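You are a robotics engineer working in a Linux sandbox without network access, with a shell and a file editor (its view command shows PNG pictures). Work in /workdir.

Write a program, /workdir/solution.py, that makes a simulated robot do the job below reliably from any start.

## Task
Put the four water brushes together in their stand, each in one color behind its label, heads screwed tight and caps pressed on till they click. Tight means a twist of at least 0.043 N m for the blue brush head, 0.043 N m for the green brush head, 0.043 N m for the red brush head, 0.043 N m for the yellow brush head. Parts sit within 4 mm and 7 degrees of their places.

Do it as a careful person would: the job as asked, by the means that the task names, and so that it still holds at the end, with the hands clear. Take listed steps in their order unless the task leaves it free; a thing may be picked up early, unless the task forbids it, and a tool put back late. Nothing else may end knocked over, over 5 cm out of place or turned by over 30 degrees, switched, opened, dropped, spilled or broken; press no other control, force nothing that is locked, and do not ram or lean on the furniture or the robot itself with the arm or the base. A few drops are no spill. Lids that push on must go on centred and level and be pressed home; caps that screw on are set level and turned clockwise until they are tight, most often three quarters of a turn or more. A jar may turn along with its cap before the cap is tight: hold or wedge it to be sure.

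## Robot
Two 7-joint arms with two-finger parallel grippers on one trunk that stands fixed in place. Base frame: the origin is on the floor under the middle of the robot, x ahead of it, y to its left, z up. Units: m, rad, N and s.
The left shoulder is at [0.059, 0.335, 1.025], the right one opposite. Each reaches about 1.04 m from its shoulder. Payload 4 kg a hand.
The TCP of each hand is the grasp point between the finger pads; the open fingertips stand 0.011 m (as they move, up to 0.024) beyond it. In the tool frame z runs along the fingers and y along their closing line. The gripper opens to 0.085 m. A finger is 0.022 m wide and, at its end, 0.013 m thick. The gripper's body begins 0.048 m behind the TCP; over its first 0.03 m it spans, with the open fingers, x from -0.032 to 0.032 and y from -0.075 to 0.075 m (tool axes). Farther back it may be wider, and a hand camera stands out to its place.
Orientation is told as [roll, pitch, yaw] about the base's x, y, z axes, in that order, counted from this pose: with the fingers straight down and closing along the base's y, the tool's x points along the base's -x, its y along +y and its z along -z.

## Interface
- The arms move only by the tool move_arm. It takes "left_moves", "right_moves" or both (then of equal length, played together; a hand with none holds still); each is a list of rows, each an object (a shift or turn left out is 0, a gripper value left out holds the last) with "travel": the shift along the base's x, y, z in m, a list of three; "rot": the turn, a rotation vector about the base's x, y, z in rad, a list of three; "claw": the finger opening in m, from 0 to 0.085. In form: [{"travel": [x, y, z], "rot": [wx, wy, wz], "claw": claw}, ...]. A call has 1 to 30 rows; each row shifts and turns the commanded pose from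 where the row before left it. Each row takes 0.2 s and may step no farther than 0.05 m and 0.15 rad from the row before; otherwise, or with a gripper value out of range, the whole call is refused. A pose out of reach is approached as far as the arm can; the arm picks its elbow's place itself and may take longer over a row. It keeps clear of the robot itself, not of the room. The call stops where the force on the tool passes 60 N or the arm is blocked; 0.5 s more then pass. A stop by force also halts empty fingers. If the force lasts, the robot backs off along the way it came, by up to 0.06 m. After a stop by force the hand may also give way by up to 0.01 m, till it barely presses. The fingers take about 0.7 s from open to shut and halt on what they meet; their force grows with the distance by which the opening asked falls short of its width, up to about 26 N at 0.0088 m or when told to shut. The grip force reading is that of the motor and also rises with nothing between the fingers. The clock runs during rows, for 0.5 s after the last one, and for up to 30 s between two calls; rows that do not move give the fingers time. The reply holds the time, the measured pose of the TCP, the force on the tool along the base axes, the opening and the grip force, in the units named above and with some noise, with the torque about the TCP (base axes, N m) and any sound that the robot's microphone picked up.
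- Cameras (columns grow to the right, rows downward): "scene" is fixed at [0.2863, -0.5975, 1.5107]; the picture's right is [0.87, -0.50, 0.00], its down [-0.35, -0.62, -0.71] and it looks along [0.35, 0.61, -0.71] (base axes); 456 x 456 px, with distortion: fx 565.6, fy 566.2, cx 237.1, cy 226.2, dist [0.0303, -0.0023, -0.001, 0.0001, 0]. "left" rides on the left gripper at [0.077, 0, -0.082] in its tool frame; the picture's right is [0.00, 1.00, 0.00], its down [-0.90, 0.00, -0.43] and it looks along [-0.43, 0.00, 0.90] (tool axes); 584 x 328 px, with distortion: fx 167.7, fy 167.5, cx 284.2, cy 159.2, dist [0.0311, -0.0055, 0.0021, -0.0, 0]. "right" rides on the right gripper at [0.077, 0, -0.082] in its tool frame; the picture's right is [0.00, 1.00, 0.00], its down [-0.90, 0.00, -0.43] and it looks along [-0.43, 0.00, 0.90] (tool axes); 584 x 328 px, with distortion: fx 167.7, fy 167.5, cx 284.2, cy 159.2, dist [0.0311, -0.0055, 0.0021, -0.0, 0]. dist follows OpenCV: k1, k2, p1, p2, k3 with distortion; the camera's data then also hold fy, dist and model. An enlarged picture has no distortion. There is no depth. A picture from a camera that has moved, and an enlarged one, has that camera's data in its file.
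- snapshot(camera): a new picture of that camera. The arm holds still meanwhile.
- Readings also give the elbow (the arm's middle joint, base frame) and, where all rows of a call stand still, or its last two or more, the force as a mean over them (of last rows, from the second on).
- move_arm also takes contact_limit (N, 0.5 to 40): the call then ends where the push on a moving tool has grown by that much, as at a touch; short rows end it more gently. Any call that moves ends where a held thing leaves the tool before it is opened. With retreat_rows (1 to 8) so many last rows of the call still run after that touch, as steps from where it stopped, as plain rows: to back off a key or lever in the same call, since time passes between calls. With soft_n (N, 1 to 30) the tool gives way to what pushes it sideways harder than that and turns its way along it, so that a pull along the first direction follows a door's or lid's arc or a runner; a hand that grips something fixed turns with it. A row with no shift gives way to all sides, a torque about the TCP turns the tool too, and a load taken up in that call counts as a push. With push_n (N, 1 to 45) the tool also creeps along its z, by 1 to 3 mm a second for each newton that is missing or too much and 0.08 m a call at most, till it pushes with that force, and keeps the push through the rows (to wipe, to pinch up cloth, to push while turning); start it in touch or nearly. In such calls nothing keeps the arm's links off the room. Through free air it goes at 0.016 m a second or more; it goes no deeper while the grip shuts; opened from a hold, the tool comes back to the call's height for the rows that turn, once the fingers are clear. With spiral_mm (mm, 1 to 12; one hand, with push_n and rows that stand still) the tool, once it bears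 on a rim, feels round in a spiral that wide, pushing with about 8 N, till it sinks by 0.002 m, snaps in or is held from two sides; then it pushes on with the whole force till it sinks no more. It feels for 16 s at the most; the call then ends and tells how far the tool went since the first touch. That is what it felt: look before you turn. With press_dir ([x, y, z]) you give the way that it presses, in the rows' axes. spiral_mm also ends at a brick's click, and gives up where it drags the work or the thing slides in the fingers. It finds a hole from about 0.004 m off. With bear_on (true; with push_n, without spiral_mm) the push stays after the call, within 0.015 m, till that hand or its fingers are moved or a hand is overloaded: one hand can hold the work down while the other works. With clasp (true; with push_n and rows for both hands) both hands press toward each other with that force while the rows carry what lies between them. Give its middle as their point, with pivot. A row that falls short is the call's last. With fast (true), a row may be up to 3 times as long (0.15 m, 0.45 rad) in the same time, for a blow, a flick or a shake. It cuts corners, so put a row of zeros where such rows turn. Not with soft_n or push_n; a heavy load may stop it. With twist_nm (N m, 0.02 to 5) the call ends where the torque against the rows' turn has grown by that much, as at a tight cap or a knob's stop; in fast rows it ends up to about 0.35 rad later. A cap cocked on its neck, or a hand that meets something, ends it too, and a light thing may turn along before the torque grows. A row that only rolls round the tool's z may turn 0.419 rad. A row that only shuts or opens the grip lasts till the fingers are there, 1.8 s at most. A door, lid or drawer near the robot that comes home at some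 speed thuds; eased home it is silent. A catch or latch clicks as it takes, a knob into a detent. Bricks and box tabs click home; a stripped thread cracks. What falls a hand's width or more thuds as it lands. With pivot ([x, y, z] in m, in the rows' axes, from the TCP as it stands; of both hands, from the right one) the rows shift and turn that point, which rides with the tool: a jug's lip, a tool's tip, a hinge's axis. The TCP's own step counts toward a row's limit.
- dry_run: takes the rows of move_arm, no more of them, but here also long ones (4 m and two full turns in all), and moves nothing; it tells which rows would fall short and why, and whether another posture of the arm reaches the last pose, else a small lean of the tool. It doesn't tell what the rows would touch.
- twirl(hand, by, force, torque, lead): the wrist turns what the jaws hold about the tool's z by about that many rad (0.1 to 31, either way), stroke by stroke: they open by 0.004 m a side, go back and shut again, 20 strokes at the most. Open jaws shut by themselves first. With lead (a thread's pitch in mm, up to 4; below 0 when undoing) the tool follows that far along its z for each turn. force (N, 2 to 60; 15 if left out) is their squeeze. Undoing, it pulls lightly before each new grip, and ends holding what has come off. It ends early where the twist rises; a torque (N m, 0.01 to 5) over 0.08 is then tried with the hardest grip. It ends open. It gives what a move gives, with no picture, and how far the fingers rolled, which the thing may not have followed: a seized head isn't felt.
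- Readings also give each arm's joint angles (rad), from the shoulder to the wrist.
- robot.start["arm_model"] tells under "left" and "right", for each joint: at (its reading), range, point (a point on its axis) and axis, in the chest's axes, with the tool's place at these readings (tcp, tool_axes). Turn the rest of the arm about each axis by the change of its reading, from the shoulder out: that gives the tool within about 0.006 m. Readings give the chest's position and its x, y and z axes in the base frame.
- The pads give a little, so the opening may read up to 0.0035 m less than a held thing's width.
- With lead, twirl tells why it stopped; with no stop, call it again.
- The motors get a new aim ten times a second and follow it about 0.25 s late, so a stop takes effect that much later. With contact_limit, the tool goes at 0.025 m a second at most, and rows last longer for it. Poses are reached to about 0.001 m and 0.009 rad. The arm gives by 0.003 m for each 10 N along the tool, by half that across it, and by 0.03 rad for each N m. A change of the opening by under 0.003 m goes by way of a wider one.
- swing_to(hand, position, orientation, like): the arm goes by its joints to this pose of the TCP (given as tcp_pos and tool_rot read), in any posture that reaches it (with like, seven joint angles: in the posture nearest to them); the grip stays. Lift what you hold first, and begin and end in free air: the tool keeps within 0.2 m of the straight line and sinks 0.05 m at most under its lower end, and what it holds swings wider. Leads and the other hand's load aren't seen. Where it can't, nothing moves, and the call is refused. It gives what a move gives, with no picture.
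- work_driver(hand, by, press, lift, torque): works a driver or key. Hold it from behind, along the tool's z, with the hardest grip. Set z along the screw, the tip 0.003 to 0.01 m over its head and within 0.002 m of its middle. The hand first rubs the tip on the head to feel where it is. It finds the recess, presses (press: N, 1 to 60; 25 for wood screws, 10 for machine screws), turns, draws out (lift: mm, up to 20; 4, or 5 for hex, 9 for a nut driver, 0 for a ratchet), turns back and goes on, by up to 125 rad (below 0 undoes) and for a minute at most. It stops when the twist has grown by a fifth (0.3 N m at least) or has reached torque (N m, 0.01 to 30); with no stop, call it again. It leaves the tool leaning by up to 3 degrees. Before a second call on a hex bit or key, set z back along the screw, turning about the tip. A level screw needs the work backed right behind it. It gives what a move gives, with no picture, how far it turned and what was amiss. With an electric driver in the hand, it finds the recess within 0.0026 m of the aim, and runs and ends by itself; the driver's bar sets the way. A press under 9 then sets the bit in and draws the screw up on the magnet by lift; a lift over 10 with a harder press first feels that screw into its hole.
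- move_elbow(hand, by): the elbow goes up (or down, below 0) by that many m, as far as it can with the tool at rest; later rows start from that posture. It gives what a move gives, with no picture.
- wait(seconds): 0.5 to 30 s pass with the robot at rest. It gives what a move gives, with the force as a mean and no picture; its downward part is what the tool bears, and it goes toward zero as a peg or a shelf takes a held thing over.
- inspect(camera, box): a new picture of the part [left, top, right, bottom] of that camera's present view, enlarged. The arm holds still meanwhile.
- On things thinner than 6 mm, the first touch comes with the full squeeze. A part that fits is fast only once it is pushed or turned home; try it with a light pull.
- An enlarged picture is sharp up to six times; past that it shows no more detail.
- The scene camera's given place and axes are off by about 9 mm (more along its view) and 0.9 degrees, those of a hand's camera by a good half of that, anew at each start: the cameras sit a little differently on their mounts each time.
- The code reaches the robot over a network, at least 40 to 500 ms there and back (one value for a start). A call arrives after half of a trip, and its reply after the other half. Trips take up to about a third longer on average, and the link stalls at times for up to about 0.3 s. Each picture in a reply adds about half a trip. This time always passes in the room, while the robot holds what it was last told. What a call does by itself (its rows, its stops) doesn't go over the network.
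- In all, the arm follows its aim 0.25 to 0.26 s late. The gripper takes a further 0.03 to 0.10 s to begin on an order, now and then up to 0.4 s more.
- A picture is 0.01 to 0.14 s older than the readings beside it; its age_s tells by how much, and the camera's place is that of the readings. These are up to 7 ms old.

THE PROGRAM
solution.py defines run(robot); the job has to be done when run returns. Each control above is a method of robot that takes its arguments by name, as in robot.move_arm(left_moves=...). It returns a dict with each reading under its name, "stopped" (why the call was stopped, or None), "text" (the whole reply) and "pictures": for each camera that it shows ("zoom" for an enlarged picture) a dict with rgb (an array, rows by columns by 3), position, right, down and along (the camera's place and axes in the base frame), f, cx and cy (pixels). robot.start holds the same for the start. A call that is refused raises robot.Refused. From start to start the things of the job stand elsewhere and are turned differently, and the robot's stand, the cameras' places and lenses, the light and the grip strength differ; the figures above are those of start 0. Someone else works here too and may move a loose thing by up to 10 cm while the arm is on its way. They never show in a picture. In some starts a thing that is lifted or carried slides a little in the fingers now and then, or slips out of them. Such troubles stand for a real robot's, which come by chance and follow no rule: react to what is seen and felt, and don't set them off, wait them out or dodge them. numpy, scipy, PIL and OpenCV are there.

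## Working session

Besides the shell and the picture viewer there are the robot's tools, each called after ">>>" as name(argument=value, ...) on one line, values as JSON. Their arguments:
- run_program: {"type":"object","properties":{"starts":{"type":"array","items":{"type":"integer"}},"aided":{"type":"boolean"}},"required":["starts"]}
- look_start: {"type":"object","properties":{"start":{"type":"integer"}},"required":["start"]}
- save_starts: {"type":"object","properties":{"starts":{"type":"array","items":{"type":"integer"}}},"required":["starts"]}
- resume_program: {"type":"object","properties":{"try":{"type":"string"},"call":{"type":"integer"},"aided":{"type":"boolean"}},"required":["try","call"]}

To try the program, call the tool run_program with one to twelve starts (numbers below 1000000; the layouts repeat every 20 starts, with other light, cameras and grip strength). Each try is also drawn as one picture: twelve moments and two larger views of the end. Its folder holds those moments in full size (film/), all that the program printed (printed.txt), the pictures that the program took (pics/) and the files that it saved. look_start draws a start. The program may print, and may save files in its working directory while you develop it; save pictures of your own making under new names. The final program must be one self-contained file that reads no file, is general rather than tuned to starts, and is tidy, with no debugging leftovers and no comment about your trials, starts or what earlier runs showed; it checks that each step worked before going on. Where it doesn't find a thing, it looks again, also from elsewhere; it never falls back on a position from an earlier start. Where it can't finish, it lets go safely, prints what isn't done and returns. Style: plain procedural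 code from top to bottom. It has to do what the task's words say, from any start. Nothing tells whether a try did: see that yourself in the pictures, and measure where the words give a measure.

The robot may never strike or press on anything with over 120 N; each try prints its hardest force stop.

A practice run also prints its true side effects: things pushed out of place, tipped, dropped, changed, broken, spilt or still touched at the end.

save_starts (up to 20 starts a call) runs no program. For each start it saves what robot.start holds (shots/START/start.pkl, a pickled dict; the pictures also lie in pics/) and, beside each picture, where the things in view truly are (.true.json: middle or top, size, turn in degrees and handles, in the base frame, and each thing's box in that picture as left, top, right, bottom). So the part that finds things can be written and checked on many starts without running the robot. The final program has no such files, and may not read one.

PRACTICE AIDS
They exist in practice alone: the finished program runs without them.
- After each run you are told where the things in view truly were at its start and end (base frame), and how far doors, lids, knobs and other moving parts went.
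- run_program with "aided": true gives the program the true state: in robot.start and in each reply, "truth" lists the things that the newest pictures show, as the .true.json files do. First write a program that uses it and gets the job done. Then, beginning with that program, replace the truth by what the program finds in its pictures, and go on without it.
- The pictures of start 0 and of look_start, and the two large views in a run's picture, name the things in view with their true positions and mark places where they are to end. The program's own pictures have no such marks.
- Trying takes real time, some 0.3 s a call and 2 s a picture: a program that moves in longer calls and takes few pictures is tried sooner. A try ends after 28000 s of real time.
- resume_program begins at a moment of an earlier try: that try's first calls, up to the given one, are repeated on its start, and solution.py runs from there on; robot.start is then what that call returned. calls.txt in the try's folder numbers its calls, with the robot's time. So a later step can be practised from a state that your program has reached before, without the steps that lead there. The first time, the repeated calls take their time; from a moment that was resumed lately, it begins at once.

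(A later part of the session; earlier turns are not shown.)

View /workdir/runs/035_start217/film.png

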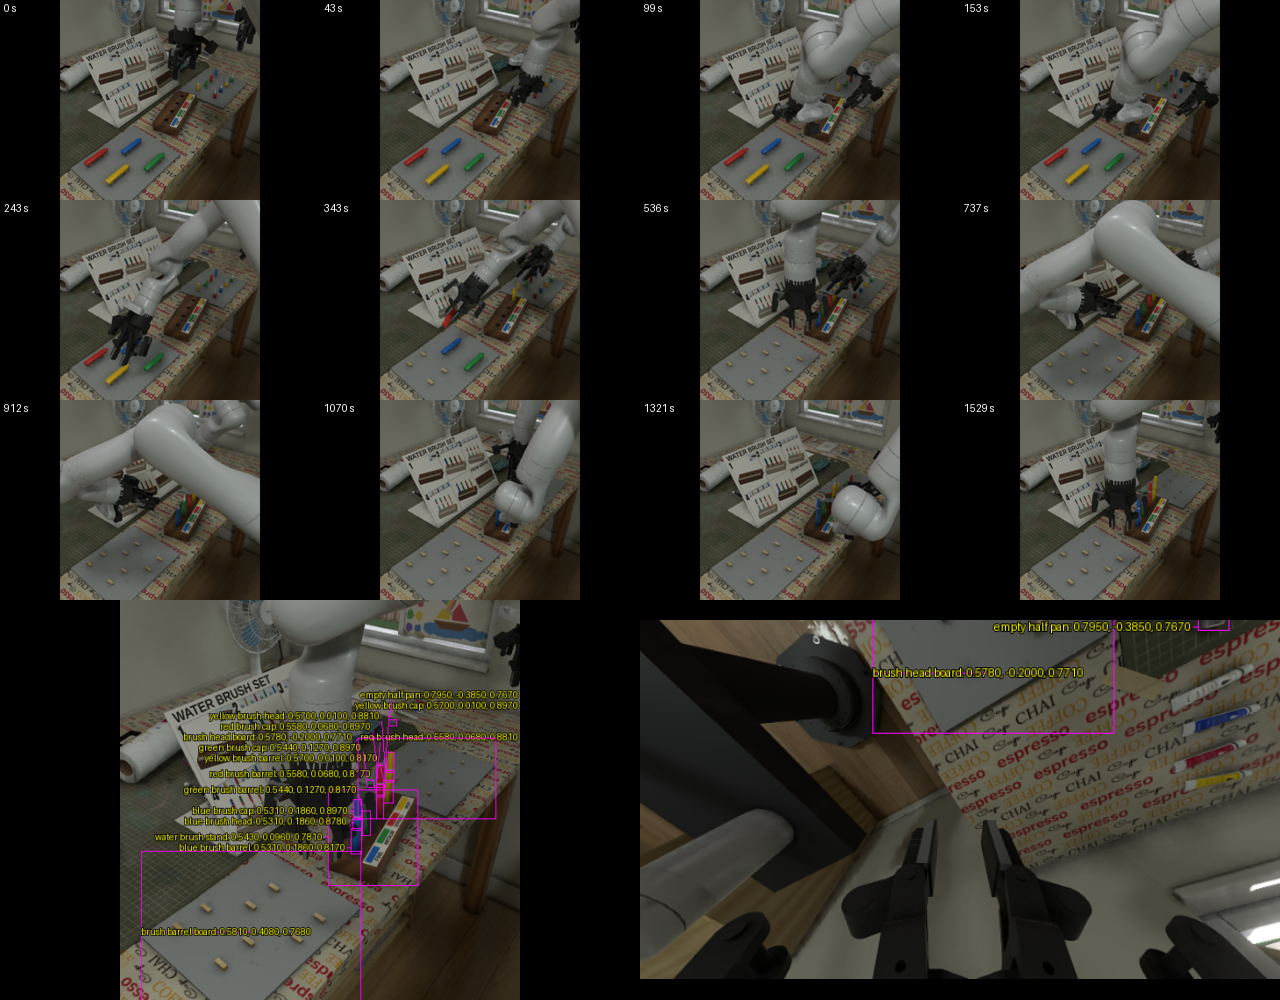

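View /workdir/runs/035_start221/film.png

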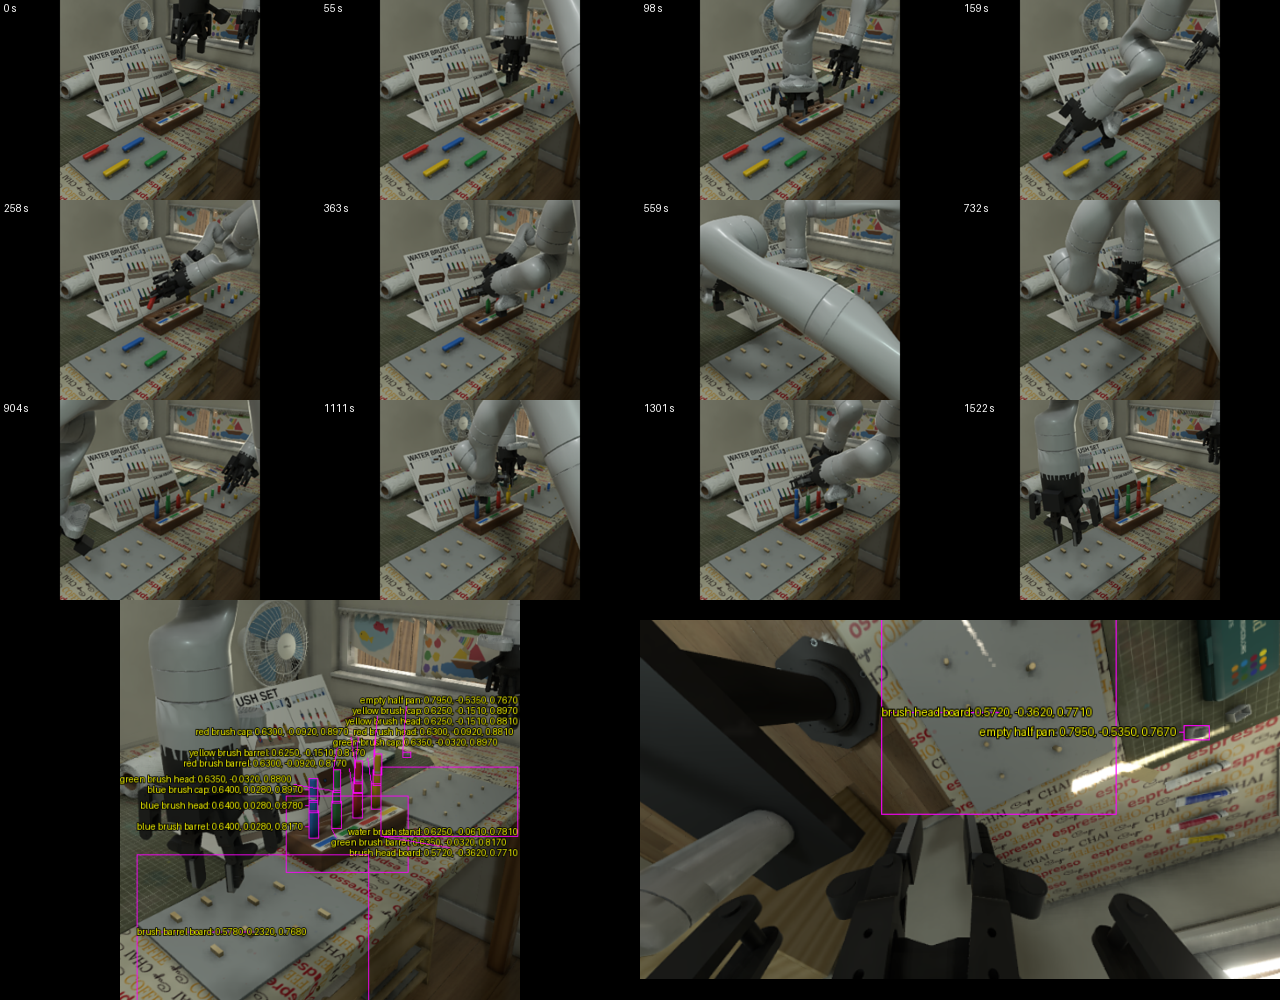

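```bash
cd /workdir && sed -n 290,421p src/d_task.py; grep -nE "start [0-9]|trial|run[s ]|debug|TODO|open\(|pickle|imwrite|truth" solution.py; awk 'length>120' solution.py | wc -l; cat mont.py
```

```text
                                         makeshift=awkwardness >= MAKESHIFT or abs(skew) > 20,
                                         easy=awkwardness < MAKESHIFT and skew == 0 and room > 0.008)
    return best


def hover_over(hand, tool, opening):
    set_opening(hand, opening)
    if not travel(hand, shifted(tool, WITHDRAWAL * UP)):
        raise Setback(f"the {hand} hand finds no way to it")


def close_on(hand, part):
    """Comes down around a part and shuts the fingers; if they are stopped just short, the grip is a makeshift."""
    kind, tool = part["kind"], part["tool"]
    if move_to(hand, shifted(tool, MM * UP), 0.01, may_stop=True, contact_limit=4)["stopped"]:
        short = tool_pose(hand)[0][2] - tool[0][2] + 0.5 * MM
        part.update(grip=shifted(part["grip"], -short * tool[1][2]), makeshift=part["makeshift"] or short > 3 * MM)
        tool = shifted(tool, short * UP)
    if lowest(tool, hand_boxes(WIDTH[kind])[:2]) < middle_of(part)[2] + 2.5 * MM:
        settle(hand, tool, 0.7 * MM)
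        set_opening(hand, 0.0)
        if THICKNESS[kind] - 4 * MM < READINGS[hand + "_width"] < WIDTH[kind] + 2 * MM:
            LOAD[hand] = part
            return
    let_go(hand, part["opening"])
    raise Setback("the fingers did not get hold of it")


def let_go(hand, opening):
    set_opening(hand, opening)
    move_by(hand, WITHDRAWAL * UP, 0.02)


def approach(hand, part, view):
    """Hovers over the best grip on a part; the look from there may correct the part's pose and so the grip."""
    tried = SCENE["tried grips"]
    for _ in range(3):
        chosen = choose_grip(hand, part, view, tried)
        if chosen is None:
            raise Setback(f"the {hand} hand finds no grip on it")
        SCENE["tried grips"] = tried + [chosen["tool"]]
        if arm_clearance(hand, chosen["tool"], bulk(hand), other_arm(hand)) < 0.04:
            park(OTHER[hand])
        hover_over(hand, chosen["tool"], chosen["opening"])
        from_above = picture(hand, [middle_of(part)], LENGTH[part["kind"]] / 2 + 0.01)
        if colour_share(from_above, [(part["colour"], body(part["kind"]))], part["pose"]) < 0.35:
            raise Setback("it has been moved")
        part.update(fit_either_way([view, from_above], part["kind"], part["colour"], part["pose"]))
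        if np.linalg.norm(part["pose"][0] - chosen["pose"][0]) < 2.5 * MM:
            return chosen
    raise Setback("it is not to be made out")


def fetch(name, attempt):
    """Finds a loose part and lifts it; tells with which hand."""
    hand, view, part = find_part(name, attempt)
    held = approach(hand, part, view)
    close_on(hand, held)
    if READINGS[hand + "_width"] < WIDTH[held["kind"]] - 3 * MM:
        # A barrel that lay on its narrow side is laid down aslant, so that it tips onto its broad side.
        held.update(grip=compose(held["grip"], (0 * UP, turn(UP, 30))), makeshift=True)
    LOOSE[:] = [other for other in LOOSE if other is not part]
    SCENE["tried grips"] = []
    move_by(hand, 0.03 * UP, 0.01)
    return hand


def free_spots(hand):
    """Where the part in a hand can rest on that hand's board or before the stand, as (part, tool).

    First come the spots away from the pegs and rests that the parts were found on, with an easy grip.
    """
    part, boxes, balls = LOAD[hand], bulk(hand), np.vstack([obstacles(), other_arm(hand)])
    offsets = sorted(itertools.product(np.linspace(-0.075, 0.075, 7), repeat=2), key=lambda offset: np.hypot(*offset))
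    spots = [(*SCENE[hand + " board"][:2] + offset, SCENE["table"] + BOARD) for offset in offsets]
    spots += [(*SCENE["stand"][0][:2] + (-0.1, aside), SCENE["table"]) for aside in (0, 0.05, -0.05)]
    resting = part["pose"][1] if stands(part["pose"]) else lying(azimuth(part["pose"][1][:, 2]))
    for choosy, spot in itertools.product((True, False), np.array(spots)):
        for yaw in sorted(range(-180, 180, 30), key=abs):
            rotation = turn(UP, yaw) @ resting
            pose = (spot - rotation[:, 2] * LENGTH[part["kind"]] / 2, rotation)
            pose = shifted(pose, (spot[2] - place(pose, body(part["kind"])[0][1])[:, 2].min()) * UP)
            tool, laid = compose(pose, inverse(part["grip"])), loose_part(part, pose, spot[2])
            if (in_reach(hand, tool, shifted(tool, WITHDRAWAL * UP)) and arm_clearance(hand, tool, boxes, balls) > 0.012
                    and (not choosy or clearance(tool, boxes[-1:], SCENE["first places"]) > 0.012
                         and (regrip := choose_grip(hand, laid)) and regrip["easy"])):
                yield laid, shifted(tool, max(0, spot[2] - lowest(tool, boxes[:-1])) * UP)
                break


def put_down(hand):
    """Sets the part in a hand down on a free spot, or the next if it feels something; tells whether there was one."""
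    spots = ((laid, tool) for laid, tool in itertools.islice(free_spots(hand), 20)
             if travel(hand, shifted(tool, 0.03 * UP)))
    for count, (laid, tool) in enumerate(spots):
        move_to(hand, shifted(tool, -2 * MM * UP), 0.005, may_stop=True, contact_limit=3)
        if tool_pose(hand)[0][2] < tool[0][2] + 4 * MM or count == 4:
            LOOSE.append(laid)
            let_go(hand, WIDTH[laid["kind"]] + GAP)
            return True
    return False


def empty(hand):
    """Puts down what a hand still holds, if need be right where it is."""
    part = LOAD[hand]
    if part is not None and not put_down(hand):
        drop = lowest(tool_pose(hand), bulk(hand)) - SCENE["table"]
        move_by(hand, -drop * UP, 0.005, may_stop=True, contact_limit=3)
        LOOSE.append(loose_part(part, compose(tool_pose(hand), part["grip"]), SCENE["table"]))
        let_go(hand, WIDTH[part["kind"]] + GAP)


# ---------------------------------------------------------------- watching the stand

def locate(views, kind, colour):
    """The pose of a part in the stand, and how well the views show it; of a barrel, the upper half is used."""
    pieces = body(kind, LENGTH[kind] / 2 * (kind == "barrel"))
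    jobs = [(view, colour, pieces) for view in views]
    poses = [fit_pose(jobs, socket(colour, SEAT[kind] + height), np.diag([0.7, 0.7, 2]) * MM, np.eye(3)[:2], 3 * MM,
                      socket(colour)[0]) for height in (0, 7 * MM, 14 * MM)]
    return max(((pose, np.mean([agreement(view, colour, pieces, pose) for view in views])) for pose in poses),
               key=lambda fitted: fitted[1])


def height_in_stand(view, kind, colour):
    """How far a part is over its seat; not a number if it does not show."""
    pose, score = locate([view], kind, colour)
    return pose[0][2] - socket(colour, SEAT[kind])[0][2] if score > 0.45 else np.nan


def count_parts(view, colour):
1072:    """The yaws in which the hand can put a part into its place: a clockwise run to screw in, or else the best one.
1078:    runs = [[]]
1084:            runs[-1].append(yaw)
1085:        elif runs[-1]:
1086:            runs.append([])
1088:        inner = [yaw for run in runs for yaw in (run if kind == "barrel" else run[1:-1])]
1090:    run = max(runs, key=len)
0
import cv2,sys,numpy as np
out=sys.argv[1]; cols=int(sys.argv[2]); sc=float(sys.argv[3]); fs=sys.argv[4:]
ims=[cv2.resize(cv2.imread(f),None,fx=sc,fy=sc,interpolation=cv2.INTER_CUBIC if sc>1 else cv2.INTER_AREA) for f in fs]
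H=max(i.shape[0] for i in ims); W=max(i.shape[1] for i in ims)
rows=(len(ims)+cols-1)//cols
M=np.zeros((H*rows,W*cols,3),np.uint8)
for k,(i,f) in enumerate(zip(ims,fs)):
    i=i.copy(); cv2.putText(i,'/'.join(f.split('/')[-3:])[-40:],(3,12),0,.4,(255,255,255),1)
    M[k//cols*H:k//cols*H+i.shape[0],k%cols*W:k%cols*W+i.shape[1]]=i
cv2.imwrite(out,M)
```

```bash
cd /workdir && awk '$2>25 && $2<110' runs/035_start217/calls.txt | tr '\n' ';' | sed 's/ s move_arm/m/g; s/ s swing_to/S/g; s/ s wait/w/g; s/ s inspect/I/g'; echo; ls runs/035_start217/pics | grep png | head -20 | tr '\n' ' '; echo; awk '$2>740 && $2<1000' runs/035_start221/calls.txt | tr '\n' ';' | sed 's/ s move_arm/m/g; s/ s swing_to/S/g; s/ s wait/w/g; s/ s inspect/I/g'; echo; ls runs/035_start221/pics | grep png | sed -n 55,100p | tr '\n' ' '
```

```text
14 26.6S;15 27.8w;16 28.1I;17 31.1S;18 34.0S;19 35.2w;20 35.5I;21 42.7S;22 43.9w;23 44.2I;24 47.1S;25 48.3w;26 48.6I;27 52.2S;28 53.5w;29 53.8I;30 55.8S;31 57.0w;32 57.2I;33 60.4S;34 63.4S;35 64.7w;36 64.9I;37 69.3S;38 72.6S;39 73.8w;40 74.1I;41 78.8S;42 81.3S;43 82.6w;44 82.8I;45 87.2S;46 88.4w;47 88.7I;48 94.1S;49 99.3S;50 100.6w;51 100.8I;52 103.5S;53 106.0S;54 107.2w;55 107.4I;
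000_left.png 000_right.png 000_scene.png 016_zoom.png 020_zoom.png 025_zoom.png 029_zoom.png 033_zoom.png 037_zoom.png 040_zoom.png 045_zoom.png 050_zoom.png 055_zoom.png 059_zoom.png 065_zoom.png 070_zoom.png 074_zoom.png 077_zoom.png 082_zoom.png 086_zoom.png 
390 744.5m;391 745.6w;392 746.8w;393 747.7m;394 748.9w;395 750.0w;396 751.2w;397 752.3w;398 753.5w;399 754.7w;400 755.8w;401 757.3m;402 758.4m;403 759.5w;404 760.7w;405 761.9w;406 763.0w;407 764.2w;408 765.3w;409 766.2m;410 767.4m;411 768.6w;412 768.7I;413 770.1m;414 771.4S;415 774.9S;416 778.4S;417 779.6w;418 779.7I;419 783.0S;420 784.2w;421 784.4I;422 786.3w;423 786.5I;424 791.0S;425 792.2w;426 792.3I;427 796.3S;428 797.5w;429 797.6I;430 799.5w;431 799.7I;432 802.1S;433 803.3w;434 803.5I;435 808.5S;436 811.7S;437 812.8w;438 813.0I;439 821.3S;440 827.0S;441 828.1w;442 828.3I;443 833.2S;444 834.4w;445 834.5I;446 838.2S;447 841.8S;448 844.9S;449 847.8S;450 848.9m;451 850.1w;452 850.2I;453 852.1m;454 855.0S;455 858.0S;456 859.2w;457 859.3I;458 866.2S;459 867.3w;460 867.5I;461 870.9S;462 872.0w;463 872.2I;464 874.8S;465 875.9w;466 876.1I;467 881.1S;468 884.3S;469 885.5w;470 885.6I;471 890.7S;472 891.9w;473 892.0I;474 894.6w;475 894.8I;476 897.1S;477 898.3w;478 898.5I;479 902.8S;480 903.9w;481 904.1I;482 905.9w;483 906.1I;484 909.6m;485 913.4S;486 914.8m;487 915.9w;488 916.1I;489 919.1m;490 920.0m;491 920.8m;492 921.7m;493 922.9m;494 924.4m;495 928.3S;496 932.0S;497 935.5S;498 937.3m;499 940.7S;500 944.1S;501 947.6S;502 948.7m;503 949.9w;504 950.0I;505 951.7w;506 951.9I;507 953.6m;508 954.5m;509 955.3m;510 956.2m;511 958.9m;512 964.3m;513 965.4m;514 969.1m;515 969.9m;516 971.4m;517 976.9m;518 978.0m;519 981.8m;520 982.6m;521 983.9m;522 989.5m;523 990.6m;524 994.5m;525 995.4m;526 996.6m;
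368_zoom.png 375_zoom.png 379_zoom.png 381_zoom.png 384_zoom.png 387_zoom.png 389_zoom.png 395_zoom.png 408_zoom.png 410_zoom.png 461_zoom.png 468_zoom.png 471_zoom.png 473_zoom.png 476_zoom.png 479_zoom.png 481_zoom.png 484_zoom.png 489_zoom.png 493_zoom.png 496_zoom.png 503_zoom.png 509_zoom.png 512_zoom.png 515_zoom.png 518_zoom.png 522_zoom.png 525_zoom.png 527_zoom.png 530_zoom.png 534_zoom.png 536_zoom.png 541_zoom.png 557_zoom.png 560_zoom.png 615_zoom.png 625_zoom.png 628_zoom.png 630_zoom.png 636_zoom.png 647_zoom.png 649_zoom.png 705_zoom.png 713_zoom.png 718_zoom.png 720_zoom.png 
```

```bash
cd /workdir && P=runs/035_start221/pics; python - <<'E'
import cv2,numpy as np,glob
def sheet(files,out,cols,size=260):
    ims=[]
    for f in files:
        i=cv2.imread(f); s=size/max(i.shape[:2]); i=cv2.resize(i,None,fx=s,fy=s,interpolation=cv2.INTER_AREA)
        c=np.zeros((size,size,3),np.uint8); c[:i.shape[0],:i.shape[1]]=i
        cv2.putText(c,f.split('/')[1][-3:]+' '+f.split('/')[-1][:3],(3,14),0,.5,(255,255,255),1); ims.append(c)
    while len(ims)%cols: ims.append(np.zeros_like(ims[0]))
    cv2.imwrite(out,np.vstack([np.hstack(ims[k:k+cols]) for k in range(0,len(ims),cols)]))
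P='runs/035_start221/pics/%03d_zoom.png'
sheet([P%n for n in (471,473,476,479,481,484,527,530,534,536)],'v/s221.png',5)
E
ls runs/035_start221/film
```

```text
00_0s.png
01_55s.png
02_98s.png
03_159s.png
04_258s.png
05_363s.png
06_559s.png
07_732s.png
08_904s.png
09_1111s.png
10_1301s.png
11_1522s.png
```

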